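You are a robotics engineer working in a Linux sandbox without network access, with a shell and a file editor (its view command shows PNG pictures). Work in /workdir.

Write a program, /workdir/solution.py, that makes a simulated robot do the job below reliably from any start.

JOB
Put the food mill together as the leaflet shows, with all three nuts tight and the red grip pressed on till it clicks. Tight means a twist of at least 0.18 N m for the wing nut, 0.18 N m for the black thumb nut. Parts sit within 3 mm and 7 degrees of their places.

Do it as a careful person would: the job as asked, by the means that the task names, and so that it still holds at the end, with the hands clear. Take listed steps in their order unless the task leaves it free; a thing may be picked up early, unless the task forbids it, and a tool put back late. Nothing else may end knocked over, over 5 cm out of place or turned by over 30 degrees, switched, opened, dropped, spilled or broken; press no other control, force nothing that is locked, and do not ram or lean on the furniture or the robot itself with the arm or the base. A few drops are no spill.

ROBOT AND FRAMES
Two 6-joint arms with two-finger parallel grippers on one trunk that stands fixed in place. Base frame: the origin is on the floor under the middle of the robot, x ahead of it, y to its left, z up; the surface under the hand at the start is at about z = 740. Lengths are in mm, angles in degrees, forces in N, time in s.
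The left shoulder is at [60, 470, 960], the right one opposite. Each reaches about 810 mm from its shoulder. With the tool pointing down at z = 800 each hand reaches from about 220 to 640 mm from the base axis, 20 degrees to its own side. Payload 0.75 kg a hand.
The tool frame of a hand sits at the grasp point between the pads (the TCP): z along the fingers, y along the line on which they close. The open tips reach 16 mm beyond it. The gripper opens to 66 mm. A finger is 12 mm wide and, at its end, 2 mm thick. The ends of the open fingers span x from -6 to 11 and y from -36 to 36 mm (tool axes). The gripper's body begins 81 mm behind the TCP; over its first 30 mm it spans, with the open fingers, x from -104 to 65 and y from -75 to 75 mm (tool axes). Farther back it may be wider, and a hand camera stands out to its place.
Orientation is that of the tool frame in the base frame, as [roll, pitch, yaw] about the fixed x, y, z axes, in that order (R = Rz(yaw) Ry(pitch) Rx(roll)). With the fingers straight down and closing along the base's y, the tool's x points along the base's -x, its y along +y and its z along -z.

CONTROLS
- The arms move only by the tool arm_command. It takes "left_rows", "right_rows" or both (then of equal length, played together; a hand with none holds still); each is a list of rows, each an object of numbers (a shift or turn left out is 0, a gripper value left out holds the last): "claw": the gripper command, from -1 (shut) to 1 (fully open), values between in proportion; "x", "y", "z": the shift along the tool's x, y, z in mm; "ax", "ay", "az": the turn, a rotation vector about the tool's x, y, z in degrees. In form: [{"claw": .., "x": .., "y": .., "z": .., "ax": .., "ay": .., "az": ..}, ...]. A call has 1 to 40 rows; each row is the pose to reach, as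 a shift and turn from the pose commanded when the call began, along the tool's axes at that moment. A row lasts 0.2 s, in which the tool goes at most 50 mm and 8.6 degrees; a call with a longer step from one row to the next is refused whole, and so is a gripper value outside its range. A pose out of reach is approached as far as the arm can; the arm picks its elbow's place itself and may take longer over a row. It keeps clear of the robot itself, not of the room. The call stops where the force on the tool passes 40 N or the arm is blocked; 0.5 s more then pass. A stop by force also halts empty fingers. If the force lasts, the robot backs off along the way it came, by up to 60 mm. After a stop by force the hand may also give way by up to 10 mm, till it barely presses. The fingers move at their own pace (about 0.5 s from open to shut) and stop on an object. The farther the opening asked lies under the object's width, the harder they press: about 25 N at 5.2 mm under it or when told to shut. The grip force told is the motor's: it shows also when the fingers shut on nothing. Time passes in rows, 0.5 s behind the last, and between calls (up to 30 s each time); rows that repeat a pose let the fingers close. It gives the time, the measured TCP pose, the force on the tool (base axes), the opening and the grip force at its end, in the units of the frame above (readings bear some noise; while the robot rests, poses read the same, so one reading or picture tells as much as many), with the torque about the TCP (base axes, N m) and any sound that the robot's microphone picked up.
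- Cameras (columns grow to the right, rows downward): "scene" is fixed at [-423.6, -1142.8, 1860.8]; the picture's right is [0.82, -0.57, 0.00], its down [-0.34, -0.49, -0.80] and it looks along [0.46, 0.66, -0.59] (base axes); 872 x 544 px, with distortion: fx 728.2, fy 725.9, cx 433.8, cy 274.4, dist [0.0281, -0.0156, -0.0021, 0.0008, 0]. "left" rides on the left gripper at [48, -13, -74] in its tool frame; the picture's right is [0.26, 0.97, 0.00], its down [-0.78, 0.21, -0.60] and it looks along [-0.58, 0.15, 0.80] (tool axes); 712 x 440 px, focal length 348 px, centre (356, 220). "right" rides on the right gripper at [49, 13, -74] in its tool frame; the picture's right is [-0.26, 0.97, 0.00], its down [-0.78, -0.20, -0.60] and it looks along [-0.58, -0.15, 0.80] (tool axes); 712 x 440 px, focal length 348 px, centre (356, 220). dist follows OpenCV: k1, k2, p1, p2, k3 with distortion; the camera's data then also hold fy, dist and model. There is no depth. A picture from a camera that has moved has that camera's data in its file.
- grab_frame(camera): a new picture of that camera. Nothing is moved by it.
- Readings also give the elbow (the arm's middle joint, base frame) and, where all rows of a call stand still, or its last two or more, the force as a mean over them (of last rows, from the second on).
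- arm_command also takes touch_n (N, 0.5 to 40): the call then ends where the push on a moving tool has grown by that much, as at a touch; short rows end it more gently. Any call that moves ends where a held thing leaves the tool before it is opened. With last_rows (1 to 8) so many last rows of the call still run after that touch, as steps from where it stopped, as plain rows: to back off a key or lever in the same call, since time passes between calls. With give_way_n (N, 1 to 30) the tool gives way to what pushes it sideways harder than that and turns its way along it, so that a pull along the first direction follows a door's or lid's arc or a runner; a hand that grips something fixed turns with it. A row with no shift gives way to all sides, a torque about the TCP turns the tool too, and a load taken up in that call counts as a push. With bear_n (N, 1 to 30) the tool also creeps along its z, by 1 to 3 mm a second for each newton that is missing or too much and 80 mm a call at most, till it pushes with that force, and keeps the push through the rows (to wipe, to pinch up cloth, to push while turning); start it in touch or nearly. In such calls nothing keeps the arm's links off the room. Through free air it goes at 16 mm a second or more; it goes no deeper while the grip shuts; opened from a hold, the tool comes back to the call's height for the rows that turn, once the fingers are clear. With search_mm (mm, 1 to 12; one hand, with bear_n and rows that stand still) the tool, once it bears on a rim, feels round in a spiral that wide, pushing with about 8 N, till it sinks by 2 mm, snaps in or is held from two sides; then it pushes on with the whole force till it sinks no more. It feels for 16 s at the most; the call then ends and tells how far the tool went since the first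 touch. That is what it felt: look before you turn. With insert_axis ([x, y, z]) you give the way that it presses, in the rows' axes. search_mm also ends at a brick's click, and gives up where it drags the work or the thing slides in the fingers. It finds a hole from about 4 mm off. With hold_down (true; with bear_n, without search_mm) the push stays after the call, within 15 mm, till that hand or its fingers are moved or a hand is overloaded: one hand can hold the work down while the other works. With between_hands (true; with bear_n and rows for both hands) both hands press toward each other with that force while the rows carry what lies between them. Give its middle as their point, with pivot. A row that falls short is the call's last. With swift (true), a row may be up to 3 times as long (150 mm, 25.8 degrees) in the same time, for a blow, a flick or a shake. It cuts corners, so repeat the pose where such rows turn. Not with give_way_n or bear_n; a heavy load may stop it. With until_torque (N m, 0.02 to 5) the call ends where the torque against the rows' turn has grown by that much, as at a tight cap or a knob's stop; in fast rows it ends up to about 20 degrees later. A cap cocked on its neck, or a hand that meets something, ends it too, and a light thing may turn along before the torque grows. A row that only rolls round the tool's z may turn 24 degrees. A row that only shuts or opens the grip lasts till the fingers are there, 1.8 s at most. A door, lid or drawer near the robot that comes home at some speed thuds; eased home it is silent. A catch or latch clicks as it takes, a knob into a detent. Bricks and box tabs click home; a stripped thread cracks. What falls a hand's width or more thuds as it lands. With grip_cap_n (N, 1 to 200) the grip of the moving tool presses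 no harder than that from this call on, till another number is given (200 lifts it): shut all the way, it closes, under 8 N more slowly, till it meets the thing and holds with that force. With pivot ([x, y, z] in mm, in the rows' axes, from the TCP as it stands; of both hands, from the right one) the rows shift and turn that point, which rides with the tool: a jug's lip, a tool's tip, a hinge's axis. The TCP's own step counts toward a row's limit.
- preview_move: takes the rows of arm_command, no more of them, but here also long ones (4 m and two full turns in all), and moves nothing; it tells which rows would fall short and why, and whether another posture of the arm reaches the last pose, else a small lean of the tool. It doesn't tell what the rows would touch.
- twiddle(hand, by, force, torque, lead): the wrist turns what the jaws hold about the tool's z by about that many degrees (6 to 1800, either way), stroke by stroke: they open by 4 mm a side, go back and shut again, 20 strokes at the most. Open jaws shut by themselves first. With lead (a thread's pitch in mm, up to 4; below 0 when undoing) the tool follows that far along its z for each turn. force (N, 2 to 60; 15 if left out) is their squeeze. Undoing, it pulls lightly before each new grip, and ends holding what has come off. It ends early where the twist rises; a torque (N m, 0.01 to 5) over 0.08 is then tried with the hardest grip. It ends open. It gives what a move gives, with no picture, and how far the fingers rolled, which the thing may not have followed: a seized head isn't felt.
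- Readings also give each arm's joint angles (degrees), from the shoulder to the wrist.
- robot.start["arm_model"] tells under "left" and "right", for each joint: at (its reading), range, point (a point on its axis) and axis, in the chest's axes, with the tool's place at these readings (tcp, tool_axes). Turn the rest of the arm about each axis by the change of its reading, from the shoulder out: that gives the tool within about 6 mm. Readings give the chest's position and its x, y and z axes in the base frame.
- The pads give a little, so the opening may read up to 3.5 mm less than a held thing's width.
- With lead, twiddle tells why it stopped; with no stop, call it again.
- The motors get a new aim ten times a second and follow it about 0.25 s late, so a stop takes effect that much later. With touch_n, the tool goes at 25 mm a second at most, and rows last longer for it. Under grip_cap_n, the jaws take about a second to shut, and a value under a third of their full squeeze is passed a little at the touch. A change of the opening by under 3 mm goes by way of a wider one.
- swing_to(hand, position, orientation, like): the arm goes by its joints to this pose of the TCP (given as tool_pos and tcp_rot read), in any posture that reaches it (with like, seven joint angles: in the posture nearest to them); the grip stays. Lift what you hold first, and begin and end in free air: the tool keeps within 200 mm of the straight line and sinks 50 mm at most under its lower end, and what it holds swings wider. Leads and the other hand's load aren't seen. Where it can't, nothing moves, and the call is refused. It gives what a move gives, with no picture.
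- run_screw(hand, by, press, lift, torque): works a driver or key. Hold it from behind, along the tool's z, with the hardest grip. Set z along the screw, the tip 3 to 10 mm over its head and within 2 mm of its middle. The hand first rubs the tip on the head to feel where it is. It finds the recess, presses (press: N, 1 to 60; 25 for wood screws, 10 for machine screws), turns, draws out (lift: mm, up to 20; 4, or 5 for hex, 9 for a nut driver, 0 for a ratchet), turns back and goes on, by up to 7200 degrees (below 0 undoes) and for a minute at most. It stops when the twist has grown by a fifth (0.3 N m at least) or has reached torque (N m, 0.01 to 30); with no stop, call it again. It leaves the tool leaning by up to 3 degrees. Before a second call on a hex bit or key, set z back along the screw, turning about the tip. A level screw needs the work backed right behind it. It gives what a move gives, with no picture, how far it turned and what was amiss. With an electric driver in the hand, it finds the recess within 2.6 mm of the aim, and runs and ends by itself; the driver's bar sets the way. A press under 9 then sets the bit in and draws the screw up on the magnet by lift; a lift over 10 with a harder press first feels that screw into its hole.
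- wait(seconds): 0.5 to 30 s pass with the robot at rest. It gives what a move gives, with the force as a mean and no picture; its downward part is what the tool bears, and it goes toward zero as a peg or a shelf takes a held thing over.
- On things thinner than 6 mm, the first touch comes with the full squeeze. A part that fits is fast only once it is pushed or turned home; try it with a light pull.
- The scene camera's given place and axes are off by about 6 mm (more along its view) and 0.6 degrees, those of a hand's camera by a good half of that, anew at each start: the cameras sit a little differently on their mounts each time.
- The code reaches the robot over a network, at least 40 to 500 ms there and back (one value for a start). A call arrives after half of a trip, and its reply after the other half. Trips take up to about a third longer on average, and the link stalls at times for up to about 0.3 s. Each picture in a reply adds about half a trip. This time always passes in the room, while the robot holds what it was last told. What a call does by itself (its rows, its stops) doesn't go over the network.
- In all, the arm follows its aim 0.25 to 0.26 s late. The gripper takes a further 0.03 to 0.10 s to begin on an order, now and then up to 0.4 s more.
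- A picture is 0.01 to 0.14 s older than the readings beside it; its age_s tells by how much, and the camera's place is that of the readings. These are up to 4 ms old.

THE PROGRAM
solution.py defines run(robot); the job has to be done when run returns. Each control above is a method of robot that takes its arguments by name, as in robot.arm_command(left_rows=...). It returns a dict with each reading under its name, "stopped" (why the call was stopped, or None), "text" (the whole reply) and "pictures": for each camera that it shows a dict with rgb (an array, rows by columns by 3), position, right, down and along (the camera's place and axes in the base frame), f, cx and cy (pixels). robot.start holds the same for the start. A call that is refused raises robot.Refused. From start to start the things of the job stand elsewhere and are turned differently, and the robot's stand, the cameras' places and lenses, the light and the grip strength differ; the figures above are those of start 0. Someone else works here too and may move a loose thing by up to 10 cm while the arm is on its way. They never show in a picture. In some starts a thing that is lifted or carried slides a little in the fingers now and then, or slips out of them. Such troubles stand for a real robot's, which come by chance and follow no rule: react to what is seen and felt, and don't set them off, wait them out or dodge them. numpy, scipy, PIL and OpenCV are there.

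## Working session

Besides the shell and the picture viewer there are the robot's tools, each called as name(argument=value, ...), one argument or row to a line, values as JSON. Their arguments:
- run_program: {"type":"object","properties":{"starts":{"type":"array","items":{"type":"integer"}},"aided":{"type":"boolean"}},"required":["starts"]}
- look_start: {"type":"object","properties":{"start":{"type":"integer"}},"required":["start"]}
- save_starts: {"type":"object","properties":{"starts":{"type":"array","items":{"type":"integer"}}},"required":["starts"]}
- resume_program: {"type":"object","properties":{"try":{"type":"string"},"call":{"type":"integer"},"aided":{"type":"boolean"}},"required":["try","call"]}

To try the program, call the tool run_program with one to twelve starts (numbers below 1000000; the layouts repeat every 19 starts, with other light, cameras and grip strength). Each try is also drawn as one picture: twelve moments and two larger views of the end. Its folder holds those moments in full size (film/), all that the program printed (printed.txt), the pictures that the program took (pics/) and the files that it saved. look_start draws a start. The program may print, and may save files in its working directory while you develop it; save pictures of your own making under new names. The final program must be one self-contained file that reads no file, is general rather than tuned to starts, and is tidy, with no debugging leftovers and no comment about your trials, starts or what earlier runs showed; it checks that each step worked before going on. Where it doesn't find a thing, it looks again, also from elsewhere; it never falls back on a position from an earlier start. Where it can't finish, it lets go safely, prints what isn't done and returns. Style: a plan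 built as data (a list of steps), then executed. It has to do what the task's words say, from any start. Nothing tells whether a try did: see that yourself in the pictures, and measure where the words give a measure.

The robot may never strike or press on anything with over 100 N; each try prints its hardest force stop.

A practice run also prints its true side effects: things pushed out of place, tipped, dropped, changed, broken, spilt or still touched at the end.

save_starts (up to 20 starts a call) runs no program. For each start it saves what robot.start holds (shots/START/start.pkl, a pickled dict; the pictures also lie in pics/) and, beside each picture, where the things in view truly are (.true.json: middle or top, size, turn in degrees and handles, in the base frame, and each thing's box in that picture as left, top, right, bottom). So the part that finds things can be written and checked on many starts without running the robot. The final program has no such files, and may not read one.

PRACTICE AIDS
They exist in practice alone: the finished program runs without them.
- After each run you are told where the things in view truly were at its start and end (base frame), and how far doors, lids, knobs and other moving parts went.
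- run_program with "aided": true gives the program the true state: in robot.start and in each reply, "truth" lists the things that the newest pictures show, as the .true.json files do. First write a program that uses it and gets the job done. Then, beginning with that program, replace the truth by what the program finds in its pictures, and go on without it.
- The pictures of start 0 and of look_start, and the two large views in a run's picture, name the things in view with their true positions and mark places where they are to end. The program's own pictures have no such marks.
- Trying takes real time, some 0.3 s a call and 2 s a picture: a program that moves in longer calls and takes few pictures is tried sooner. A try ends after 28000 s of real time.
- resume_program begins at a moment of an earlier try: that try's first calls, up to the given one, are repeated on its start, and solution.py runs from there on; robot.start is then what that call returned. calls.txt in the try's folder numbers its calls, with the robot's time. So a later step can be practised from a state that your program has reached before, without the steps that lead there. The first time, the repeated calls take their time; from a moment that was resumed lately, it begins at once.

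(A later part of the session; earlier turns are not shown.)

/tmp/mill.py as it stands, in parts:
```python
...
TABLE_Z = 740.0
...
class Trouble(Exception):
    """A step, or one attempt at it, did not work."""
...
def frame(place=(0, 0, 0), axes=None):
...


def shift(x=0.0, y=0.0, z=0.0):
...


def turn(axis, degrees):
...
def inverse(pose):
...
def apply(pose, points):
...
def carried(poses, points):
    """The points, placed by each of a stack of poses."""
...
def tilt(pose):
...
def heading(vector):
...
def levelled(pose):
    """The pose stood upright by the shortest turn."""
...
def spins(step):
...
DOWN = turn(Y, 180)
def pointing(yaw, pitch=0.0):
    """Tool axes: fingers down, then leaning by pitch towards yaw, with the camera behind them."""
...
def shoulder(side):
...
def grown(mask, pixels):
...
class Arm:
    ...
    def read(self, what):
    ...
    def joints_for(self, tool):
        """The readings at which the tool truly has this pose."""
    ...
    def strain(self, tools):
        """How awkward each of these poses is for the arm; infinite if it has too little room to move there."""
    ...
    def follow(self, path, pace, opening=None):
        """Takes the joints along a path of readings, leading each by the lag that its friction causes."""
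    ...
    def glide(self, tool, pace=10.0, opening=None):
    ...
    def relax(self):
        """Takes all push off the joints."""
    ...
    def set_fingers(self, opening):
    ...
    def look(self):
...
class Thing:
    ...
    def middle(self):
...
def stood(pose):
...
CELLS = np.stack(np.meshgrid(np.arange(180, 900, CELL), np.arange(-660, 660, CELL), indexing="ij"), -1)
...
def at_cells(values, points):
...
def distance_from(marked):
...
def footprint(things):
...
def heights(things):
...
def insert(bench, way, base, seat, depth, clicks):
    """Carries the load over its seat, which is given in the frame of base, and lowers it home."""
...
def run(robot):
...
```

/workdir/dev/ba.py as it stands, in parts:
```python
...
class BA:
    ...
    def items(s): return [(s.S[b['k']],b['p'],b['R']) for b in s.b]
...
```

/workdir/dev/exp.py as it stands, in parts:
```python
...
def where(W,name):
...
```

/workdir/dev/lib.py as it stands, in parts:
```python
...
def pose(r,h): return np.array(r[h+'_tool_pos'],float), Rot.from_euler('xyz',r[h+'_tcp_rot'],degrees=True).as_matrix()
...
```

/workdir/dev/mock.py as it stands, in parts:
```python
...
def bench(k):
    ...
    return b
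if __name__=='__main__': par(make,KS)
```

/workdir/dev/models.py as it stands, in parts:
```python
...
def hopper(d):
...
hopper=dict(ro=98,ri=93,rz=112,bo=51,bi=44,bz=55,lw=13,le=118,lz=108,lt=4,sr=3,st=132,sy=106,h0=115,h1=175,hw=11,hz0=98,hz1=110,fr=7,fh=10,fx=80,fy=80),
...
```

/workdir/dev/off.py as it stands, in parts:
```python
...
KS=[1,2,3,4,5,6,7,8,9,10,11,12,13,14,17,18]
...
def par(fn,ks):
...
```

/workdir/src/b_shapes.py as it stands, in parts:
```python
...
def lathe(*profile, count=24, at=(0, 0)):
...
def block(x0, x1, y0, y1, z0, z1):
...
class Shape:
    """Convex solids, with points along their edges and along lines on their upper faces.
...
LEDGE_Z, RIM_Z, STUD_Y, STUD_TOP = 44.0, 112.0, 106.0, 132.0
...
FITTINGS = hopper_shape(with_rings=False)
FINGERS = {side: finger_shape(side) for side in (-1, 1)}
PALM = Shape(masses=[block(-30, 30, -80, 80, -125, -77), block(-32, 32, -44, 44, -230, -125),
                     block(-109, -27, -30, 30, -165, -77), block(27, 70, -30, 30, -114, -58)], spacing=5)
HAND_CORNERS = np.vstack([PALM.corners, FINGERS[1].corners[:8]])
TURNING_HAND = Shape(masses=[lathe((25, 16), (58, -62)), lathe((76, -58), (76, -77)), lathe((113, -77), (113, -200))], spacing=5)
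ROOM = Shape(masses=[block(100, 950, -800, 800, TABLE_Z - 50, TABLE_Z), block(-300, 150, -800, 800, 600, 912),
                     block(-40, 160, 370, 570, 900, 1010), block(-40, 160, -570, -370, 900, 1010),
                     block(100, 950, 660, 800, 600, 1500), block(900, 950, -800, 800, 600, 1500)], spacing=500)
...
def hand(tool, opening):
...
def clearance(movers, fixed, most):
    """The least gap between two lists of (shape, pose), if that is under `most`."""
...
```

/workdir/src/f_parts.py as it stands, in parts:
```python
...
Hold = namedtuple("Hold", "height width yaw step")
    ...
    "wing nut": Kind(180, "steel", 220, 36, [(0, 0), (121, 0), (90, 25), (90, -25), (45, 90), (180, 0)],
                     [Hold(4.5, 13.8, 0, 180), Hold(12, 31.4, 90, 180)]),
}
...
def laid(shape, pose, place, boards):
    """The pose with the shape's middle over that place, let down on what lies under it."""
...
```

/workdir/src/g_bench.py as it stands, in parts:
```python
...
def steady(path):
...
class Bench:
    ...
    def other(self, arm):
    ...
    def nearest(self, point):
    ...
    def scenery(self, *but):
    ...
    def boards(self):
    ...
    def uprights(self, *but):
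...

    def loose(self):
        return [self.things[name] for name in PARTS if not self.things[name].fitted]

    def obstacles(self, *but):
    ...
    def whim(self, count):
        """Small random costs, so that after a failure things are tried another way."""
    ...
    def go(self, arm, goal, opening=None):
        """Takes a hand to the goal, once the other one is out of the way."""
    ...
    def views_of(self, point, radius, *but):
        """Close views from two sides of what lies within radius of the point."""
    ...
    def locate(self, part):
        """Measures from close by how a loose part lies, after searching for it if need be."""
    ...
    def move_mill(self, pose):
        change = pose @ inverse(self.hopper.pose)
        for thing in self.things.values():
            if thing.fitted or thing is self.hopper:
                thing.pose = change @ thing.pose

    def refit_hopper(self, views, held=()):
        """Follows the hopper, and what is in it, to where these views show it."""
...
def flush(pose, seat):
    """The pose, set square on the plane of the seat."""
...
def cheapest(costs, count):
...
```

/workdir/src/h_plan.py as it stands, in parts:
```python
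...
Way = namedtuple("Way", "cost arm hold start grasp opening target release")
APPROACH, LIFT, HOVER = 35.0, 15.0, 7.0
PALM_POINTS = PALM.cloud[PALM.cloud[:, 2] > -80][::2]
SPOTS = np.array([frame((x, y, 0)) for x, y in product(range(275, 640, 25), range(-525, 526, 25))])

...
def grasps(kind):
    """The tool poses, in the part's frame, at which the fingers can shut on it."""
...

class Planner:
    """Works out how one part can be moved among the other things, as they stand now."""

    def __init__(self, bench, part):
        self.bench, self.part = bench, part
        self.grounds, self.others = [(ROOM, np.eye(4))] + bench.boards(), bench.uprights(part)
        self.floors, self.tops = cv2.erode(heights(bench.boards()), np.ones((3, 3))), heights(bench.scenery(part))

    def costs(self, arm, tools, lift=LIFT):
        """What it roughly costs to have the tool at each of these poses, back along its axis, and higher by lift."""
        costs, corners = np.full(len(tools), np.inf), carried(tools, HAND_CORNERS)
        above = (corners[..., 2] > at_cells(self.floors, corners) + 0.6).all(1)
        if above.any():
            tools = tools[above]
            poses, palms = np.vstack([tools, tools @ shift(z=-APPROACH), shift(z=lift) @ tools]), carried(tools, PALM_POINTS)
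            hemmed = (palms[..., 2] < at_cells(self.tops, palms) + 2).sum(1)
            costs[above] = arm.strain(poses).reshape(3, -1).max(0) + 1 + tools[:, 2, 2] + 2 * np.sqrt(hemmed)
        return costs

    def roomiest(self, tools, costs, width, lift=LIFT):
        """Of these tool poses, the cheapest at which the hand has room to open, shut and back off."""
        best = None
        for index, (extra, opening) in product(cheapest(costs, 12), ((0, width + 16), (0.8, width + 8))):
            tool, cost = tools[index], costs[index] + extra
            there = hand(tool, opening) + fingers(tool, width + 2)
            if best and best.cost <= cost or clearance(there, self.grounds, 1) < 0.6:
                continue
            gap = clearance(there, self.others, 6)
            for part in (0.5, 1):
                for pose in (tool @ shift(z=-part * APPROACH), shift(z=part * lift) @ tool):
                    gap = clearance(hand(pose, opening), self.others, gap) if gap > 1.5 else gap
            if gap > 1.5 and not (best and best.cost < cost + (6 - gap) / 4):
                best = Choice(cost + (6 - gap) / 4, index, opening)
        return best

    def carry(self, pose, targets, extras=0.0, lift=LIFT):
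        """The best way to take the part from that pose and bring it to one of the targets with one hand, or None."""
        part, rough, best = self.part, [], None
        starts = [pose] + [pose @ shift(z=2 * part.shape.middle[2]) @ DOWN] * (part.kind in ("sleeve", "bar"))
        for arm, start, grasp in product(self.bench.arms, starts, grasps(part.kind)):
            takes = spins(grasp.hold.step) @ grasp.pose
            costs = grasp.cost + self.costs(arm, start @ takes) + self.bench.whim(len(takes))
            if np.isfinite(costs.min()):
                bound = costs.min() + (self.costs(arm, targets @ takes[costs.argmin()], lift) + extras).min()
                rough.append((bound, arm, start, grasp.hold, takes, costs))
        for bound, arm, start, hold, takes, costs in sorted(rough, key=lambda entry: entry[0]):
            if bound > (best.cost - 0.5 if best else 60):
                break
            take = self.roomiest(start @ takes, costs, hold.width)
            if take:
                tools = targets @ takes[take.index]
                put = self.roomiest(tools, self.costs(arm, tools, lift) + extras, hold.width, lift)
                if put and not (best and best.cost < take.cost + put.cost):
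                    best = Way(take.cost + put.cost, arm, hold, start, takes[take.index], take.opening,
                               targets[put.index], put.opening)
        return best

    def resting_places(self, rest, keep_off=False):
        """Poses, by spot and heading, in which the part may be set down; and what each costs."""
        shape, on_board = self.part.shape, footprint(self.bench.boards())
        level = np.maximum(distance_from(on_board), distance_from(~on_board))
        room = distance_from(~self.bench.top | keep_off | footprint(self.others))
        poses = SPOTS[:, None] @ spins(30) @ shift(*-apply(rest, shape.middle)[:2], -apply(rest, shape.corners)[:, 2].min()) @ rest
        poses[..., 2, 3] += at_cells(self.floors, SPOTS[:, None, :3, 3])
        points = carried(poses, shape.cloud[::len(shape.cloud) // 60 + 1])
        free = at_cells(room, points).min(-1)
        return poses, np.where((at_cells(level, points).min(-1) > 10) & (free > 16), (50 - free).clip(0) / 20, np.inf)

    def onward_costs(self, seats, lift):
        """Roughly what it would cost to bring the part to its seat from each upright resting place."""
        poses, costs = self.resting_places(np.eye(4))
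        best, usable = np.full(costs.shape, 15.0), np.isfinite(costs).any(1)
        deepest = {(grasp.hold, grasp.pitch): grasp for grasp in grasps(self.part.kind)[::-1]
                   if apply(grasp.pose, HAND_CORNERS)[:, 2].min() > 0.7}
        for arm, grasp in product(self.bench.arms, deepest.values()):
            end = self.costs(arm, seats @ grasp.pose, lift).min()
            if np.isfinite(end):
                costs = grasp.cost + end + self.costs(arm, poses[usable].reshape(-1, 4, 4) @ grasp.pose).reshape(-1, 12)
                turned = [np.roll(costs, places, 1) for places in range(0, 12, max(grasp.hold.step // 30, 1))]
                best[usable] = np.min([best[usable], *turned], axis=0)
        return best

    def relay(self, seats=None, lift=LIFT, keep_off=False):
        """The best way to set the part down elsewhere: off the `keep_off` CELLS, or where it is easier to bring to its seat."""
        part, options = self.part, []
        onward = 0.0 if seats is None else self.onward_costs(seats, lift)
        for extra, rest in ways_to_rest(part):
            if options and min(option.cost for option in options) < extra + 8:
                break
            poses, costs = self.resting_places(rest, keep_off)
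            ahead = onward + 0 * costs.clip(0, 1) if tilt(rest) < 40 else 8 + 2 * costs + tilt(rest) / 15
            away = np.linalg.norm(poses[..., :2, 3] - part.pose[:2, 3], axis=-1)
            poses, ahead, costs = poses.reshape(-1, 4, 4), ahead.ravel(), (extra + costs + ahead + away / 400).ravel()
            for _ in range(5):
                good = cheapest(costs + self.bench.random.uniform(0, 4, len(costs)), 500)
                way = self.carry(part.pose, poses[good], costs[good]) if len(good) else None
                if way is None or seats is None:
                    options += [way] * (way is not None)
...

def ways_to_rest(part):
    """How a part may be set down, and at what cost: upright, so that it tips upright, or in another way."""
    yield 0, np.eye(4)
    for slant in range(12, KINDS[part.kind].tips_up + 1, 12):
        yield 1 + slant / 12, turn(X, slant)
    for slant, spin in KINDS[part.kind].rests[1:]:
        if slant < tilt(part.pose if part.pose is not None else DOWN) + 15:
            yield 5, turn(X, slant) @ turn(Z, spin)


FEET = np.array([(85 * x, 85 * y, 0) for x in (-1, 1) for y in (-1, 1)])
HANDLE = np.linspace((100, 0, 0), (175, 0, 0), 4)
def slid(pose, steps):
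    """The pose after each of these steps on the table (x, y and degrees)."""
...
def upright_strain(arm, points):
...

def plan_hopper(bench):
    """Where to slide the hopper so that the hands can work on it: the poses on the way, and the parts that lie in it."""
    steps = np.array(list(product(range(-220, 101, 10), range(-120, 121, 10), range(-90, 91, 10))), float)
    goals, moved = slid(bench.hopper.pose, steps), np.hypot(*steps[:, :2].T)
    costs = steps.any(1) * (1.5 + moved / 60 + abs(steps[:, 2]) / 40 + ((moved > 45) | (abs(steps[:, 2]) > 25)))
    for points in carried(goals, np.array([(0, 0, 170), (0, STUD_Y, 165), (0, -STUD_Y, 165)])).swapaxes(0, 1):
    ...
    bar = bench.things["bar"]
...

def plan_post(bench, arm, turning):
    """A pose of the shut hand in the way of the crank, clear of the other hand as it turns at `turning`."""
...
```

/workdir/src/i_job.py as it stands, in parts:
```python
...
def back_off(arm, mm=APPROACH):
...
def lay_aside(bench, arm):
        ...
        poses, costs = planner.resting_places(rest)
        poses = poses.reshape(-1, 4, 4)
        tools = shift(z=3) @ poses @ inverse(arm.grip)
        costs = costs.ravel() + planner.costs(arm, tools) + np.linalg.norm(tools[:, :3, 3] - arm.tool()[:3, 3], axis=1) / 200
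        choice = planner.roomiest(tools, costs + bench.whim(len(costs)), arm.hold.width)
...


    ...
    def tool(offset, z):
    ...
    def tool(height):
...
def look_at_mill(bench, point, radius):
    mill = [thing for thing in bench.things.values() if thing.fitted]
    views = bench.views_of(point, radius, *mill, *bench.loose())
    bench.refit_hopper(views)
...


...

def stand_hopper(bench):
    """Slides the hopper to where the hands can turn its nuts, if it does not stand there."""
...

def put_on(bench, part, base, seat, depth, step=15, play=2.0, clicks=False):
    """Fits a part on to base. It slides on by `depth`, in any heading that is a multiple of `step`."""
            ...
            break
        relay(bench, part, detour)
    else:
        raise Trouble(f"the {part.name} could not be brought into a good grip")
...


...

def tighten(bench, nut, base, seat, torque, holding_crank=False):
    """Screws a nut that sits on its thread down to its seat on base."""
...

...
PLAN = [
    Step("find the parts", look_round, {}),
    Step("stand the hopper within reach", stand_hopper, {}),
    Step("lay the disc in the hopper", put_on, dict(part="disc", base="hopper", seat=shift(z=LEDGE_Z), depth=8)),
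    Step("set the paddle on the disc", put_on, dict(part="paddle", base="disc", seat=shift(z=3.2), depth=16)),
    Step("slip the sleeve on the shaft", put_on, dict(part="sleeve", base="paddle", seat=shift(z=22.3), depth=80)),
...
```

```bash
cd /workdir && python - <<'EOF'
p='src/h_plan.py'; s=open(p).read()
def cut(s,a,b,new): i=s.index(a); j=s.index(b,i); return s[:i]+new+s[j:]
s=cut(s,"class Planner:","    def costs(self",'''class Planner:
    """Works out how one part can be moved among the other things; with the mill at `mill`, if that is given."""

    def __init__(self, bench, part, mill=None):
        self.bench, self.part = bench, part
        self.grounds, self.others = [(ROOM, np.eye(4))] + bench.boards(), bench.uprights(part)
        if mill is not None:
            self.others = bench.uprights(part, *bench.mill()) + [(bench.hopper.shape, mill), (TOP_WORKS, mill)]
        self.floors = cv2.erode(heights(bench.boards()), np.ones((3, 3)))
        self.tops = heights(bench.boards() + self.others)

''')
s=cut(s,"    def carry(self","        for bound, arm, start",'''    def takes(self, pose):
        """For each arm and grasp that reach the part at that pose: the grasp from every side, and what each side costs."""
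        part = self.part
        starts = [pose] + [pose @ shift(z=2 * part.shape.middle[2]) @ DOWN] * (part.kind in ("sleeve", "bar"))
        for arm, start, grasp in product(self.bench.arms, starts, grasps(part.kind)):
            sides = spins(grasp.hold.step) @ grasp.pose
            costs = grasp.cost + self.costs(arm, start @ sides) + self.bench.whim(len(sides))
            if np.isfinite(costs.min()):
                yield arm, start, grasp.hold, sides, costs

    def can_take(self):
        return any(self.roomiest(start @ sides, costs, hold.width) for _, start, hold, sides, costs in self.takes(self.part.pose))

    def carry(self, pose, targets, extras=0.0, lift=LIFT):
        """The best way to take the part from that pose and bring it to one of the targets with one hand, or None."""
        best, rough = None, [(costs.min() + (self.costs(arm, targets @ sides[costs.argmin()], lift) + extras).min(),
                              arm, start, hold, sides, costs) for arm, start, hold, sides, costs in self.takes(pose)]
''')
s=s.replace("for bound, arm, start, hold, takes, costs in sorted","for bound, arm, start, hold, sides, costs in sorted").replace("self.roomiest(start @ takes,","self.roomiest(start @ sides,").replace("takes[take.index]","sides[take.index]")
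s=cut(s,"    def resting_places(","def ways_to_rest",'''    def resting_places(self, rest, keep_off=False):
        """The poses in which the part may be set down in that attitude, and what each costs."""
        shape, on_board = self.part.shape, footprint(self.bench.boards())
        level = np.maximum(distance_from(on_board), distance_from(~on_board))
        room = distance_from(~self.bench.top | keep_off | footprint(self.others))
        poses = (SPOTS[:, None] @ spins(30) @ grounded(shape, rest)).reshape(-1, 4, 4)
        poses[:, 2, 3] += at_cells(self.floors, poses[:, :3, 3])
        points = carried(poses, shape.cloud[::len(shape.cloud) // 60 + 1])
        free = at_cells(room, points).min(1)
        usable = (at_cells(level, points).min(1) > 10) & (free > 16)
        return poses[usable], (50 - free[usable]).clip(0) / 20

    def onward_costs(self, rest, poses, seats, lift):
        """Roughly what it would cost to bring the part from each of these poses, all in that attitude, to its seat."""
        best, lying = np.full(len(poses), 25.0), grounded(self.part.shape, rest)
        deepest = {(grasp.hold, grasp.pitch, spin): grasp for grasp in grasps(self.part.kind)[::-1]
                   for spin in range(0, 360, max(grasp.hold.step, 90))
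                   if apply(lying @ turn(Z, spin) @ grasp.pose, HAND_CORNERS)[:, 2].min() > 0.7}
        for arm, ((_, _, spin), grasp) in product(self.bench.arms, deepest.items()):
            side = turn(Z, spin) @ grasp.pose
            end = self.costs(arm, seats @ side, lift).min()
            if tilt(rest) > TIPPED:
                end = min(end, 6 + abs(grasp.pitch) / 15)
            if np.isfinite(end):
                best = np.minimum(best, grasp.cost + end + self.costs(arm, poses @ side))
        return best

    def relay(self, seats=None, lift=LIFT, keep_off=False):
        """The best way to set the part down elsewhere: off the `keep_off` CELLS, or where it is easier to bring to its seat."""
        part, options = self.part, []
        for extra, rest in ways_to_rest(part):
            if any(option.cost < extra + 8 for option in options):
                break
            poses, costs = self.resting_places(rest, keep_off)
            if not len(poses) or self.carry(part.pose, poses[::7]) is None:
                continue
            settles = np.eye(4) if tilt(rest) < TIPPED else rest
            lying = poses @ inverse(grounded(part.shape, rest)) @ grounded(part.shape, settles)
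            onward = 0 * costs if seats is None else self.onward_costs(settles, lying, seats, lift)
            costs = extra + costs + onward + np.linalg.norm(poses[:, :2, 3] - part.pose[:2, 3], axis=1) / 400
            for _ in range(5):
                good = cheapest(costs + self.bench.random.uniform(0, 6, len(costs)), 500)
                way = self.carry(part.pose, poses[good], costs[good]) if len(good) else None
                if way is None:
                    break
                apart = np.linalg.norm(poses - way.target, axis=(1, 2))
                following = seats is None or self.carry(lying[apart.argmin()], seats, lift=lift)
                options.append(way if following else way._replace(cost=way.cost + 8))
                if following:
                    break
                costs[apart < 30] = np.inf
        return min(options, key=lambda option: option.cost, default=None)


def grounded(shape, rest):
    """The shape in that attitude, with its middle over the origin and its lowest point level with it."""
    return shift(*-apply(rest, shape.middle)[:2], -apply(rest, shape.corners)[:, 2].min()) @ rest


''')
s=s.replace("APPROACH, LIFT, HOVER = 35.0, 15.0, 7.0","APPROACH, LIFT, HOVER, TIPPED = 35.0, 15.0, 7.0, 40.0")
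s=cut(s,"def plan_hopper(bench):","def plan_post",'''def slides(bench, steps):
    """The hopper's paths for these steps; whether its feet keep to bare table; and, by part, whether it is in the way."""
    paths, moving = slid(bench.hopper.pose, steps[:, None] * np.linspace(0, 1, 13)[:, None]), steps.any(1)
    feet, handles, blocked = carried(paths, FEET), carried(paths, HANDLE), {}
    room = at_cells(distance_from(~bench.top | footprint(bench.boards())), feet)
    free = (room >= np.minimum(room[:, :1] - 2, 16)).all((1, 2)) & ((room[:, -1].min(1) >= 16) | ~moving)
    for part in bench.loose():
        if part.pose is not None:
            room = distance_from(footprint(scenery([part])))
            tall = apply(part.pose, part.shape.corners)[:, 2].max() > TABLE_Z + 70
            blocked[part] = moving & ((at_cells(room, feet).min((1, 2)) < 18)
                                      | (at_cells(room, paths[..., :3, 3]).min(1) < (125 if tall else 75))
                                      | tall & (at_cells(room, handles).min((1, 2)) < 24))
    return paths, free, blocked


def reach_cost(arm, points):
    """What it costs to lean the hand as far as it must to reach these points."""
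    beyond = np.linalg.norm(points[:, :2] - shoulder(arm.side)[:2], axis=1) - 570
    return (beyond.clip(0, 170) / 115) ** 2


def plan_hopper(bench):
    """Where to slide the hopper so that the hands can work on it: the poses on the way, and the parts that lie in it."""
    steps = np.array(list(product(range(-220, 141, 10), range(-160, 161, 10), range(-90, 91, 10))), float)
    goals, moved = slid(bench.hopper.pose, steps), np.hypot(*steps[:, :2].T)
    costs = steps.any(1) * (2 + moved / 80 + abs(steps[:, 2]) / 50 + 0.5 * ((moved > 45) | (abs(steps[:, 2]) > 25)))
    centres, *studs = carried(goals, np.array([(0, 0, 170), (0, STUD_Y, 165), (0, -STUD_Y, 165)])).swapaxes(0, 1)
    for points in (centres, *studs):
        costs += 1.5 * np.minimum(*(upright_strain(arm, points) for arm in bench.arms))
    for part in bench.loose():
        if part.pose is not None:
            arm = bench.nearest(part.middle)
            costs += 0.5 * sum(reach_cost(arm, points) for points in (studs if part.kind == "wing nut" else [centres]))
            costs += (200 - np.linalg.norm(centres[:, :2] - part.middle[:2], axis=1)).clip(0, 70) / 35
            if part.kind == "bar":
                costs += 0.5 * np.min([arm.strain(goals @ shift(z=160) @ pointing(yaw, pitch) @ shift(z=-14)) + (pitch / 35) ** 2
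                                       for yaw in (90, -90) for pitch in range(0, 43, 14)], axis=0).clip(None, 8)
    order = cheapest(costs, 6000)
    paths, free, blocked = slides(bench, steps[order])
    moving = steps[order].any(1)
    costs = np.where(free, costs[order] + 2 * sum(blocked.values()) + moving * bench.whim(len(order)) / 2, np.inf)
    for best in cheapest(costs, 40):
        if not moving[best] or plan_drag(bench, paths[best]):
            return paths[best] if moving[best] else paths[best, :1], [part for part in blocked if blocked[part][best]]
    raise Trouble("there is no place for the hopper within reach")


def plan_parking(bench, part):
    """A path for the hopper that leaves a hand room to take the part."""
    steps = np.array(list(product(range(-150, 151, 30), range(-120, 121, 30), range(-60, 61, 30))), float)
    paths, free, blocked = slides(bench, steps)
    apart = np.linalg.norm(paths[:, -1, :2, 3] - part.middle[:2], axis=1)
    costs = np.hypot(*steps[:, :2].T) / 80 + abs(steps[:, 2]) / 50 + (260 - apart).clip(0) / 25 + bench.whim(len(steps))
    for path in paths[cheapest(np.where(free & ~np.any(list(blocked.values()), axis=0), costs, np.inf), 40)]:
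        if plan_drag(bench, path) and Planner(bench, part, path[-1]).can_take():
            return path
    raise Trouble(f"no hand can take the {part.name} as it lies")


def plan_drag(bench, path):
    """The arm, and its grasp on the rim, that slide the hopper along the path; or None."""
    options, mill = [], bench.mill()
    for arm, angle, flip in product(bench.arms, (30, 45, 60, 120, 135, 150, 180, 210, 225, 240, 300, 315, 330), (90, -90)):
        grasp = turn(Z, angle) @ shift(x=91, z=105) @ turn(Y, 33) @ pointing(flip)
        tools = np.vstack([path[:1] @ grasp @ shift(z=-50), path @ grasp, path[-1:] @ grasp @ shift(z=-50)])
        options.append((arm.strain(tools).max() + bench.whim(1)[0], arm, grasp, tools))
    for cost, arm, grasp, tools in sorted(options, key=lambda option: option[0]):
        if (np.isfinite(cost) and steady([arm.joints_for(tool) for tool in tools])
                and all(clearance(hand(tool, 40), bench.obstacles(*mill), 10) >= 10 for tool in tools)
                and all(clearance(hand(tool, 40), scenery(mill, [bench.hopper]) + [(ROOM, np.eye(4))], 4) >= 4 for tool in tools[:2])):
            return arm, grasp
    return None


''')
open(p,'w').write(s)

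p='src/b_shapes.py'; s=open(p).read()
s=s.replace("FINGERS = {side:","TOP_WORKS = Shape(masses=[block(-16, 16, -122, 122, RIM_Z, 137), lathe((13, RIM_Z), (13, 156))], spacing=5)\nFINGERS = {side:")
open(p,'w').write(s)

p='src/f_parts.py'; s=open(p).read()
s=s.replace("[Hold(4.5, 13.8, 0, 180), Hold(12, 31.4, 90, 180)]","[Hold(4.5, 13.8, 0, 180), Hold(10, 31.4, 90, 180), Hold(7, 13.8, 0, 180), Hold(13, 31.4, 90, 180)]")
open(p,'w').write(s)

p='src/g_bench.py'; s=open(p).read()
s=s.replace('''    def loose(self):''','''    def mill(self):
        return [self.hopper] + [thing for thing in self.things.values() if thing.fitted]

    def loose(self):''')
s=s.replace('''        for thing in self.things.values():
            if thing.fitted or thing is self.hopper:
                thing.pose = change @ thing.pose''','''        for thing in self.mill():
            thing.pose = change @ thing.pose''')
open(p,'w').write(s)

p='src/i_job.py'; s=open(p).read()
s=s.replace('''    mill = [thing for thing in bench.things.values() if thing.fitted]
    views = bench.views_of(point, radius, *mill, *bench.loose())''','''    views = bench.views_of(point, radius, *bench.mill()[1:], *bench.loose())''')
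s=s.replace('''        poses = poses.reshape(-1, 4, 4)
        tools = shift(z=3)''','''        tools = shift(z=3)''').replace("costs = costs.ravel() + planner","costs = costs + planner")
s=cut(s,"def stand_hopper","def put_on",'''def slide_hopper(bench, path):
    """Takes the hopper by its rim and slides it along the path."""
    arm, grasp = plan_drag(bench, path)
    bench.go(arm, path[0] @ grasp @ shift(z=-50), 40)
    bench.refit_hopper([arm.look()])
    if np.linalg.norm(bench.hopper.pose[:3, 3] - path[0, :3, 3]) > 8:
        raise Trouble("the hopper has moved")
    arm.glide(bench.hopper.pose @ grasp, 8)
    arm.set_fingers(0)
    if not 0.8 < arm.opening < 8:
        raise Trouble("the fingers missed the hopper's rim")
    try:
        arm.follow([arm.joints_for(pose @ grasp) for pose in path], 6)
    finally:
        bench.move_mill(stood(arm.tool() @ inverse(grasp)))
    arm.relax()
    arm.set_fingers(40)
    back_off(arm, 50)
    look_at_mill(bench, bench.hopper.pose[:3, 3] + RIM_Z * Z, 160)


def stand_hopper(bench):
    """Slides the hopper to where the hands can turn its nuts. Parts in its way, or too close to it, are laid elsewhere."""
    for _ in range(12):
        path, in_the_way = plan_hopper(bench)
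        in_the_way += [part for part in bench.loose() if part.pose is not None and not Planner(bench, part, path[-1]).can_take()
                       and np.linalg.norm(part.middle - path[-1, :3, 3]) < 260]
        if in_the_way:
            part = in_the_way[0]
            bench.locate(part)
            swept = grown(footprint([(bench.hopper.shape, pose) for pose in path]), 12)
            way = Planner(bench, part).relay(keep_off=swept)
            if way is None:
                slide_hopper(bench, plan_parking(bench, part))
                bench.locate(part)
                way = Planner(bench, part).relay(keep_off=swept)
            relay(bench, part, way)
        elif len(path) > 1:
            slide_hopper(bench, path)
        else:
            return
    raise Trouble("the hopper did not come to its place")


''')
s=s.replace('''        relay(bench, part, detour)
    else:''','''        if detour:
            relay(bench, part, detour)
        else:
            stand_hopper(bench)
    else:''')
open(p,'w').write(s)
EOF
cat > dev/pl.py <<'EOF'
from mock import *
def desc(w):
    if w is None: return 'None'
    t=w.start@w.grasp; e=w.target@w.grasp
    return f"{w.arm.name[0]} c{w.cost:.1f} h{w.hold.height:.0f} tilt{tilt(t@DOWN):.0f}->{tilt(e@DOWN):.0f} o{w.opening:.0f}/{w.release:.0f} to{w.target[:2,3].round()} t{tilt(w.target):.0f}"
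def f(k,b=None):
    b=b or bench(k); out=[f'== {k}']; T0=time.time()
    def log(s): out.append(f'{time.time()-T0:5.1f} {s}')
    def relay(b,p,w):
        log(f'RELAY {p.name} @{p.pose[:2,3].round()} t{tilt(p.pose):.0f}: {desc(w)}')
        if w is None: raise Trouble('STUCK')
        p.pose=w.target if tilt(w.target)>40 else laid(p.shape,levelled(w.target),apply(w.target,p.shape.middle),b.boards())
    def slide(b,path):
        log(f'SLIDE {path[0,:2,3].round()} {heading(path[0,:3,0]):.0f} -> {path[-1,:2,3].round()} {heading(path[-1,:3,0]):.0f}'); b.move_mill(path[-1])
    class Done(Exception): pass
    def take(b,p,w):
        log(f'{p.name} @{p.pose[:2,3].round()} t{tilt(p.pose):.0f}: {desc(w)}'); p.pose,p.fitted=w.target,True; raise Done
    mill.relay,mill.slide_hopper,mill.take=relay,slide,take; b.locate=lambda p:None
    try:
        for s in PLAN[1:-1]:
            A=s.arguments
            if s.action is tighten:
                n=b.things[A['nut']]; n.pose=flush(n.pose,b.things[A['base']].pose@A['seat'])
                st=[upright_strain(a,[n.pose[:3,3]+40*Z])[0] for a in b.arms]; arm=b.arms[np.argmin(st)]
                log(f'  turn {arm.name} {min(st):.1f}')
                if A.get('holding_crank'):
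                    t=plan_post(b,b.other(arm),frame(n.pose[:3,3]+23*Z)@DOWN); log(f'  post {t[:3,3].round()} strain {b.other(arm).strain(t[None])[0]:.1f}')
            else:
                try: s.action(b,**A)
                except Done: pass
    except Exception as e:
        import traceback; log('FAIL '+(repr(e) if isinstance(e,Trouble) else traceback.format_exc()[-500:]))
    print('\n'.join(out),flush=True)
if __name__=='__main__': par(f,[int(a) for a in sys.argv[1:]] or KS)
EOF
cd dev; export OMP_NUM_THREADS=1 OPENBLAS_NUM_THREADS=1; time python pl.py > /tmp/pl.txt; grep -E "==|RELAY|SLIDE|FAIL|turn .* [1-9]|c[5-9]\.|c1[0-9]\.|Error" /tmp/pl.txt | cut -c1-170
```

```text
== 1
  2.9 SLIDE [443.  16.] 4 -> [413.  46.] 4
== 3
  0.9 SLIDE [437. 101.] -0 -> [417.  61.] -0
== 4
  1.2 RELAY crank @[516. -25.] t11: r c3.3 h7 tilt24->35 o36/36 to[ 642. -321.] t0
  2.0 SLIDE [560. 125.] -179 -> [410.  55.] -179
== 5
  1.2 SLIDE [433.  45.] -0 -> [393.  35.] -0
  4.3 second wing nut @[ 659. -197.] t2: r c5.1 h10 tilt43->42 o47/47 to[394. 141.] t0
== 2
  2.8 SLIDE [438.  35.] 178 -> [358.  45.] 178
 30.4 FAIL Trouble('the first wing nut could not be brought into a good grip')
== 6
  0.8 SLIDE [444.   8.] -175 -> [384.  28.] -175
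 10.2 second wing nut @[ 297. -154.] t126: r c7.5 h10 tilt14->112 o47/47 to[393. -78.] t0
== 7
  1.0 SLIDE [472. 107.] 1 -> [402.  57.] 1
  4.0 second wing nut @[ 636. -201.] t1: r c5.5 h7 tilt42->42 o30/30 to[400. 163.] t0
== 8
  1.3 SLIDE [440.  -3.] -0 -> [380.  27.] -0
== 9
  0.7 SLIDE [479.  90.] 2 -> [409.  50.] 2
== 11
  0.9 SLIDE [515. 132.] -90 -> [445. 102.] -50
  5.2 RELAY bar @[ 399. -257.] t3: r c33.8 h4 tilt3->0 o38/38 to[ 450. -175.] t0
  8.5 RELAY bar @[ 450. -175.] t0: r c33.4 h4 tilt0->0 o38/38 to[ 450. -175.] t0
 12.1 RELAY bar @[ 450. -175.] t0: r c33.4 h4 tilt0->0 o38/38 to[ 450. -175.] t0
 15.8 RELAY bar @[ 450. -175.] t0: r c33.4 h4 tilt0->0 o38/38 to[ 450. -175.] t0
 19.9 RELAY bar @[ 450. -175.] t0: r c33.4 h4 tilt0->0 o38/38 to[ 450. -175.] t0
 19.9 FAIL Trouble('the bar could not be brought into a good grip')
== 12
  3.6 SLIDE [401. 156.] -2 -> [371. 216.] -2
  4.4 RELAY crank @[441.  -1.] t27: l c3.2 h12 tilt21->7 o36/36 to[471. 367.] t0
  5.7 SLIDE [371. 216.] -2 -> [361. 156.] -2
 13.6 RELAY second wing nut @[ 589. -191.] t1: r c3.1 h10 tilt15->14 o47/47 to[350. -50.] t0
 14.4 second wing nut @[350. -50.] t0: l c5.6 h10 tilt7->7 o47/47 to[365. 262.] t0
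== 13
  2.0 SLIDE [425.  14.] -5 -> [385.  34.] 5
== 14
  4.0 SLIDE [408.  93.] 0 -> [368.  83.] 0
 17.4 RELAY second wing nut @[555. -67.] t47: r c14.2 h7 tilt37->39 o30/30 to[ 353. -155.] t45
== 17
  1.0 SLIDE [445.  51.] 0 -> [365.  61.] 0
 26.0 FAIL Trouble('the second wing nut could not be brought into a good grip')
== 10
 18.6 SLIDE [475.   5.] -2 -> [415.  45.] -2
 94.1 RELAY sleeve @[344.  -7.] t1: r c7.9 h31 tilt56->56 o38/38 to[ 400. -125.] t0
== 18
  7.7 RELAY crank @[331.  20.] t1: r c1.1 h7 tilt7->7 o36/36 to[ 504. -183.] t0
 14.5 RELAY grip @[322.  97.] t1: l c0.7 h27 tilt1->0 o43/43 to[425. 300.] t0
 15.6 SLIDE [565.  49.] 179 -> [355.  49.] 179
real	2m25.350s
user	4m34.362s
sys	0m3.912s
```

```bash
cd /workdir/dev && export OMP_NUM_THREADS=1 OPENBLAS_NUM_THREADS=1 && cat > /tmp/t.py <<'EOF'
import sys; sys.path.insert(0,'/workdir/dev')
from pl import *
for k,name,H in ((2,'second wing nut',(358,45,178)),(17,'second wing nut',(365,61,0))):
    b=bench(k); b.move_mill(frame((*H[:2],740))@turn(Z,H[2])); p=b.things[name]; P=Planner(b,p,b.hopper.pose)
    for arm,start,hold,sides,costs in P.takes(p.pose):
        c=P.roomiest(start@sides,costs,hold.width)
        if c:
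            t=start@sides[c.index]; print(k,arm.name,hold.height,round(tilt(t@DOWN)),round(tilt(sides[c.index]@DOWN)),round(c.cost,1),end=' :')
            for e,rest in ways_to_rest(p):
                poses,cs=P.resting_places(rest); print(round(tilt(rest)),np.isfinite(P.costs(arm,poses@sides[c.index])).sum(),end=', ')
            print()
EOF
python /tmp/t.py | cut -c1-200 | head -40; grep -A12 "== 10" /tmp/pl.txt; python -c "
from mock import *
b=bench(10); import cProfile,pstats
cProfile.run('plan_hopper(b)','/tmp/prof'); pstats.Stats('/tmp/prof').sort_stats('cumtime').print_stats(8)" | tail -14 | cut -c1-150
```

```text
2 right 10 29 154 4.1 :0 0, 12 0, 24 0, 36 0, 121 860, 90 0, 90 0, 45 0, 
2 right 10 29 154 4.7 :0 0, 12 0, 24 0, 36 0, 121 861, 90 0, 90 0, 45 0, 
2 right 10 22 147 3.9 :0 0, 12 0, 24 0, 36 0, 121 0, 90 0, 90 0, 45 0, 
2 right 10 22 147 4.1 :0 0, 12 0, 24 0, 36 0, 121 891, 90 0, 90 0, 45 0, 
2 right 10 22 147 4.7 :0 0, 12 0, 24 0, 36 0, 121 893, 90 0, 90 0, 45 0, 
2 right 10 22 147 4.1 :0 0, 12 0, 24 0, 36 0, 121 0, 90 0, 90 0, 45 0, 
2 right 10 22 147 4.2 :0 0, 12 0, 24 0, 36 0, 121 863, 90 0, 90 0, 45 0, 
2 right 10 22 147 4.8 :0 0, 12 0, 24 0, 36 0, 121 865, 90 0, 90 0, 45 0, 
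2 right 10 29 154 4.1 :0 0, 12 0, 24 0, 36 0, 121 798, 90 0, 90 0, 45 0, 
2 right 10 29 154 4.7 :0 0, 12 0, 24 0, 36 0, 121 800, 90 0, 90 0, 45 0, 
2 right 10 36 161 4.2 :0 0, 12 0, 24 0, 36 0, 121 0, 90 0, 90 0, 45 0, 
2 right 10 36 161 4.8 :0 0, 12 0, 24 0, 36 0, 121 742, 90 0, 90 0, 45 0, 
2 right 10 43 168 7.6 :0 0, 12 0, 24 0, 36 0, 121 579, 90 0, 90 0, 45 0, 
2 right 13 22 147 7.3 :0 0, 12 0, 24 0, 36 0, 121 0, 90 0, 90 0, 45 0, 
2 right 13 22 147 7.4 :0 0, 12 0, 24 0, 36 0, 121 0, 90 0, 90 0, 45 0, 
17 right 10 36 161 6.0 :0 0, 12 0, 24 0, 36 0, 121 0, 90 0, 90 0, 45 0, 
17 right 10 36 161 6.6 :0 0, 12 0, 24 0, 36 0, 121 784, 90 0, 90 0, 45 0, 
17 right 10 29 154 4.3 :0 0, 12 0, 24 0, 36 0, 121 0, 90 0, 90 0, 45 0, 
17 right 10 29 154 4.3 :0 0, 12 0, 24 0, 36 0, 121 991, 90 0, 90 0, 45 0, 
17 right 10 29 154 5.0 :0 0, 12 0, 24 0, 36 0, 121 992, 90 0, 90 0, 45 0, 
17 right 10 22 147 3.9 :0 0, 12 0, 24 0, 36 0, 121 0, 90 0, 90 0, 45 0, 
17 right 10 22 147 4.1 :0 0, 12 0, 24 0, 36 0, 121 1011, 90 0, 90 0, 45 0, 
17 right 10 22 147 4.7 :0 0, 12 0, 24 0, 36 0, 121 1011, 90 0, 90 0, 45 0, 
17 right 10 15 140 4.0 :0 0, 12 0, 24 0, 36 0, 121 1019, 90 0, 90 0, 45 0, 
17 right 10 15 140 4.2 :0 0, 12 0, 24 0, 36 0, 121 1021, 90 0, 90 0, 45 0, 
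17 right 10 15 140 4.8 :0 0, 12 0, 24 0, 36 0, 121 1023, 90 0, 90 0, 45 0, 
17 right 10 8 133 5.0 :0 0, 12 0, 24 0, 36 0, 121 1057, 90 0, 90 0, 45 0, 
17 right 10 8 133 5.1 :0 0, 12 0, 24 0, 36 0, 121 1059, 90 0, 90 0, 45 0, 
17 right 10 8 133 5.7 :0 0, 12 0, 24 0, 36 0, 121 1062, 90 0, 90 0, 45 0, 
17 right 10 8 133 5.3 :0 0, 12 0, 24 0, 36 0, 121 1027, 90 684, 90 658, 45 0, 
17 right 10 8 133 5.5 :0 0, 12 0, 24 0, 36 0, 121 1029, 90 683, 90 658, 45 0, 
17 right 10 8 133 6.0 :0 0, 12 0, 24 0, 36 0, 121 1030, 90 680, 90 653, 45 0, 
17 right 10 15 140 3.9 :0 0, 12 0, 24 0, 36 0, 121 967, 90 0, 90 0, 45 0, 
17 right 10 15 140 4.1 :0 0, 12 0, 24 0, 36 0, 121 970, 90 0, 90 0, 45 0, 
17 right 10 15 140 4.7 :0 0, 12 0, 24 0, 36 0, 121 971, 90 0, 90 0, 45 0, 
17 right 10 22 147 3.8 :0 0, 12 0, 24 0, 36 0, 121 0, 90 0, 90 0, 45 0, 
17 right 10 22 147 4.0 :0 0, 12 0, 24 0, 36 0, 121 935, 90 0, 90 0, 45 0, 
17 right 10 22 147 4.6 :0 0, 12 0, 24 0, 36 0, 121 935, 90 0, 90 0, 45 0, 
17 right 10 29 154 4.1 :0 0, 12 0, 24 0, 36 0, 121 884, 90 0, 90 0, 45 0, 
17 right 10 29 154 4.7 :0 0, 12 0, 24 0, 36 0, 121 885, 90 0, 90 0, 45 0, 
== 10
 18.6 SLIDE [475.   5.] -2 -> [415.  45.] -2
 45.1 disc @[388. 328.] t1: l c0.2 h11 tilt1->0 o30/30 to[415.  45.] t0
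 45.5 paddle @[507. 237.] t0: l c0.2 h62 tilt0->0 o28/28 to[415.  45.] t0
 94.1 RELAY sleeve @[344.  -7.] t1: r c7.9 h31 tilt56->56 o38/38 to[ 400. -125.] t0
 94.5 sleeve @[ 400. -125.] t0: r c1.1 h31 tilt28->28 o38/38 to[415.  45.] t0
 94.5 bar @[ 455. -348.] t3: r c3.6 h4 tilt21->21 o38/38 to[415.  45.] t0
 95.6 first wing nut @[ 413. -413.] t1: r c0.5 h4 tilt1->0 o30/30 to[412. -61.] t0
 95.6   turn right 0.0
 95.8 second wing nut @[ 479. -151.] t2: r c4.6 h4 tilt43->42 o30/30 to[418. 151.] t0
 95.8   turn left 0.0
 95.9 crank @[ 352. -211.] t16: r c2.6 h7 tilt32->35 o36/36 to[415.  45.] t0
 96.0 thumb nut @[ 493. -447.] t2: r c1.1 h8 tilt19->21 o42/42 to[415.  45.] t0
   Ordered by: cumulative time
   List reduced from 166 to 8 due to restriction <8>

   ncalls  tottime  percall  cumtime  percall filename:lineno(function)
        1    0.000    0.000    0.491    0.491 {built-in method builtins.exec}
        1    0.000    0.000    0.491    0.491 <string>:1(<module>)
        1    0.040    0.040    0.490    0.490 /tmp/mill.py:1579(plan_hopper)
        1    0.003    0.003    0.243    0.243 /tmp/mill.py:1557(slides)
       28    0.138    0.005    0.190    0.007 /tmp/mill.py:939(at_cells)
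       66    0.037    0.001    0.146    0.002 /tmp/mill.py:722(strain)
       81    0.081    0.001    0.093    0.001 /tmp/mill.py:152(backward)
        9    0.002    0.000    0.077    0.009 /tmp/mill.py:1586(<genexpr>)
```

```bash
cd /workdir && python - <<'EOF'
p='src/h_plan.py'; s=open(p).read()
def cut(s,a,b,new): i=s.index(a); j=s.index(b,i); return s[:i]+new+s[j:]
s=cut(s,"        costs, corners = np.full(len(tools), np.inf)","    def roomiest",'''        costs, free = np.full(len(tools), np.inf), np.flatnonzero(tools[:, 2, 2] < 0.6)
        for points, under, margin in ((HAND_CORNERS, self.floors, 0.6), (PALM_POINTS, self.tops, 0)):
            points = carried(tools[free], points)
            free = free[(points[..., 2] > at_cells(under, points) + margin).all(1)]
        if len(free):
            tools = tools[free]
            poses = np.vstack([tools, tools @ shift(z=-APPROACH), shift(z=lift) @ tools])
            costs[free] = arm.strain(poses).reshape(3, -1).max(0) + 1 + tools[:, 2, 2]
        return costs

''')
s=s.replace("PALM_POINTS = PALM.cloud[PALM.cloud[:, 2] > -80][::2]\n","")
open(p,'w').write(s)
p='src/b_shapes.py'; s=open(p).read()
s=s.replace("TURNING_HAND =","""PALM_POINTS = np.array([(x, y, -77) for x, y in [*product((-28, 0, 28), (-78, -52, -26, 0, 26, 52, 78)),
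                                                 *product((-107, -80, -54), (-28, 0, 28))]]
                       + [(x, y, -58) for x, y in product((29, 48, 68), (-28, 0, 28))], float)
TURNING_HAND =""")
open(p,'w').write(s)
EOF
cd dev; export OMP_NUM_THREADS=1 OPENBLAS_NUM_THREADS=1; cat > /tmp/t.py <<'EOF'
import sys; sys.path.insert(0,'/workdir/dev')
from pl import *
b=bench(17); b.move_mill(frame((365,61,740))); p=b.things['second wing nut']; P=Planner(b,p)
rest=turn(X,121); poses,cs=P.resting_places(rest); print(len(poses), desc(P.carry(p.pose,poses[::7])))
seats=b.hopper.pose@shift(y=-106,z=126)@spins(15)
on=P.onward_costs(rest,poses,seats,13); print(np.sort(on)[::200])
t=time.time(); print(desc(P.relay(seats,13)),time.time()-t)
EOF
python /tmp/t.py; python pl.py 17 10
```

```text
2750 r c4.0 h10 tilt15->19 o47/47 to[ 496. -156.] t121
[ 5.01  5.23  5.3   5.31  5.39  5.75  5.85  5.89  5.94  6.66 16.67 18.02 25.   25.  ]
r c14.6 h10 tilt15->19 o47/47 to[ 482. -200.] t121 4.149131774902344
== 10
  5.9 SLIDE [475.   5.] -2 -> [415.  45.] -2
  8.6 disc @[388. 328.] t1: l c0.2 h11 tilt1->0 o30/30 to[415.  45.] t0
  8.8 paddle @[507. 237.] t0: l c0.2 h62 tilt0->0 o28/28 to[415.  45.] t0
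 22.6 RELAY sleeve @[344.  -7.] t1: r c8.0 h31 tilt49->49 o38/38 to[ 425. -200.] t0
 22.9 sleeve @[ 425. -200.] t0: r c1.2 h31 tilt28->28 o38/38 to[415.  45.] t0
 23.0 bar @[ 455. -348.] t3: r c3.6 h4 tilt21->21 o38/38 to[415.  45.] t0
 24.7 first wing nut @[ 413. -413.] t1: r c0.5 h4 tilt1->0 o30/30 to[412. -61.] t0
 24.7   turn right 0.0
 25.0 second wing nut @[ 479. -151.] t2: r c4.6 h4 tilt43->42 o30/30 to[418. 151.] t0
 25.0   turn left 0.0
 25.1 crank @[ 352. -211.] t16: r c2.6 h7 tilt32->35 o36/36 to[415.  45.] t0
 25.3 thumb nut @[ 493. -447.] t2: r c1.1 h8 tilt19->21 o42/42 to[415.  45.] t0
 25.3   turn left 0.2
 25.6   post [451. -13. 877.] strain 0.0
 25.7 grip @[ 537. -165.] t2: r c2.3 h27 tilt42->42 o43/43 to[451. 103.] t0
== 17
  3.5 SLIDE [445.  51.] 0 -> [365.  61.] 0
  4.8 disc @[460. 277.] t1: l c0.2 h11 tilt1->0 o30/30 to[365.  61.] t0
  5.2 paddle @[595. 259.] t0: l c0.2 h62 tilt7->7 o28/28 to[365.  61.] t0
  5.5 sleeve @[328. 473.] t1: l c0.2 h31 tilt1->0 o38/38 to[365.  61.] t0
  5.7 bar @[ 579. -322.] t4: r c1.9 h4 tilt17->21 o38/38 to[365.  61.] t0
  6.8 first wing nut @[ 564. -121.] t1: r c1.2 h4 tilt15->14 o30/30 to[365. -45.] t0
  6.8   turn right 0.0
 19.7 RELAY second wing nut @[511. -85.] t125: r c25.3 h10 tilt15->19 o47/47 to[ 350. -157.] t121
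 25.6 RELAY second wing nut @[ 350. -157.] t121: r c24.7 h10 tilt19->19 o47/47 to[ 350. -157.] t121
 31.3 FAIL Trouble('the second wing nut could not be brought into a good grip')
```

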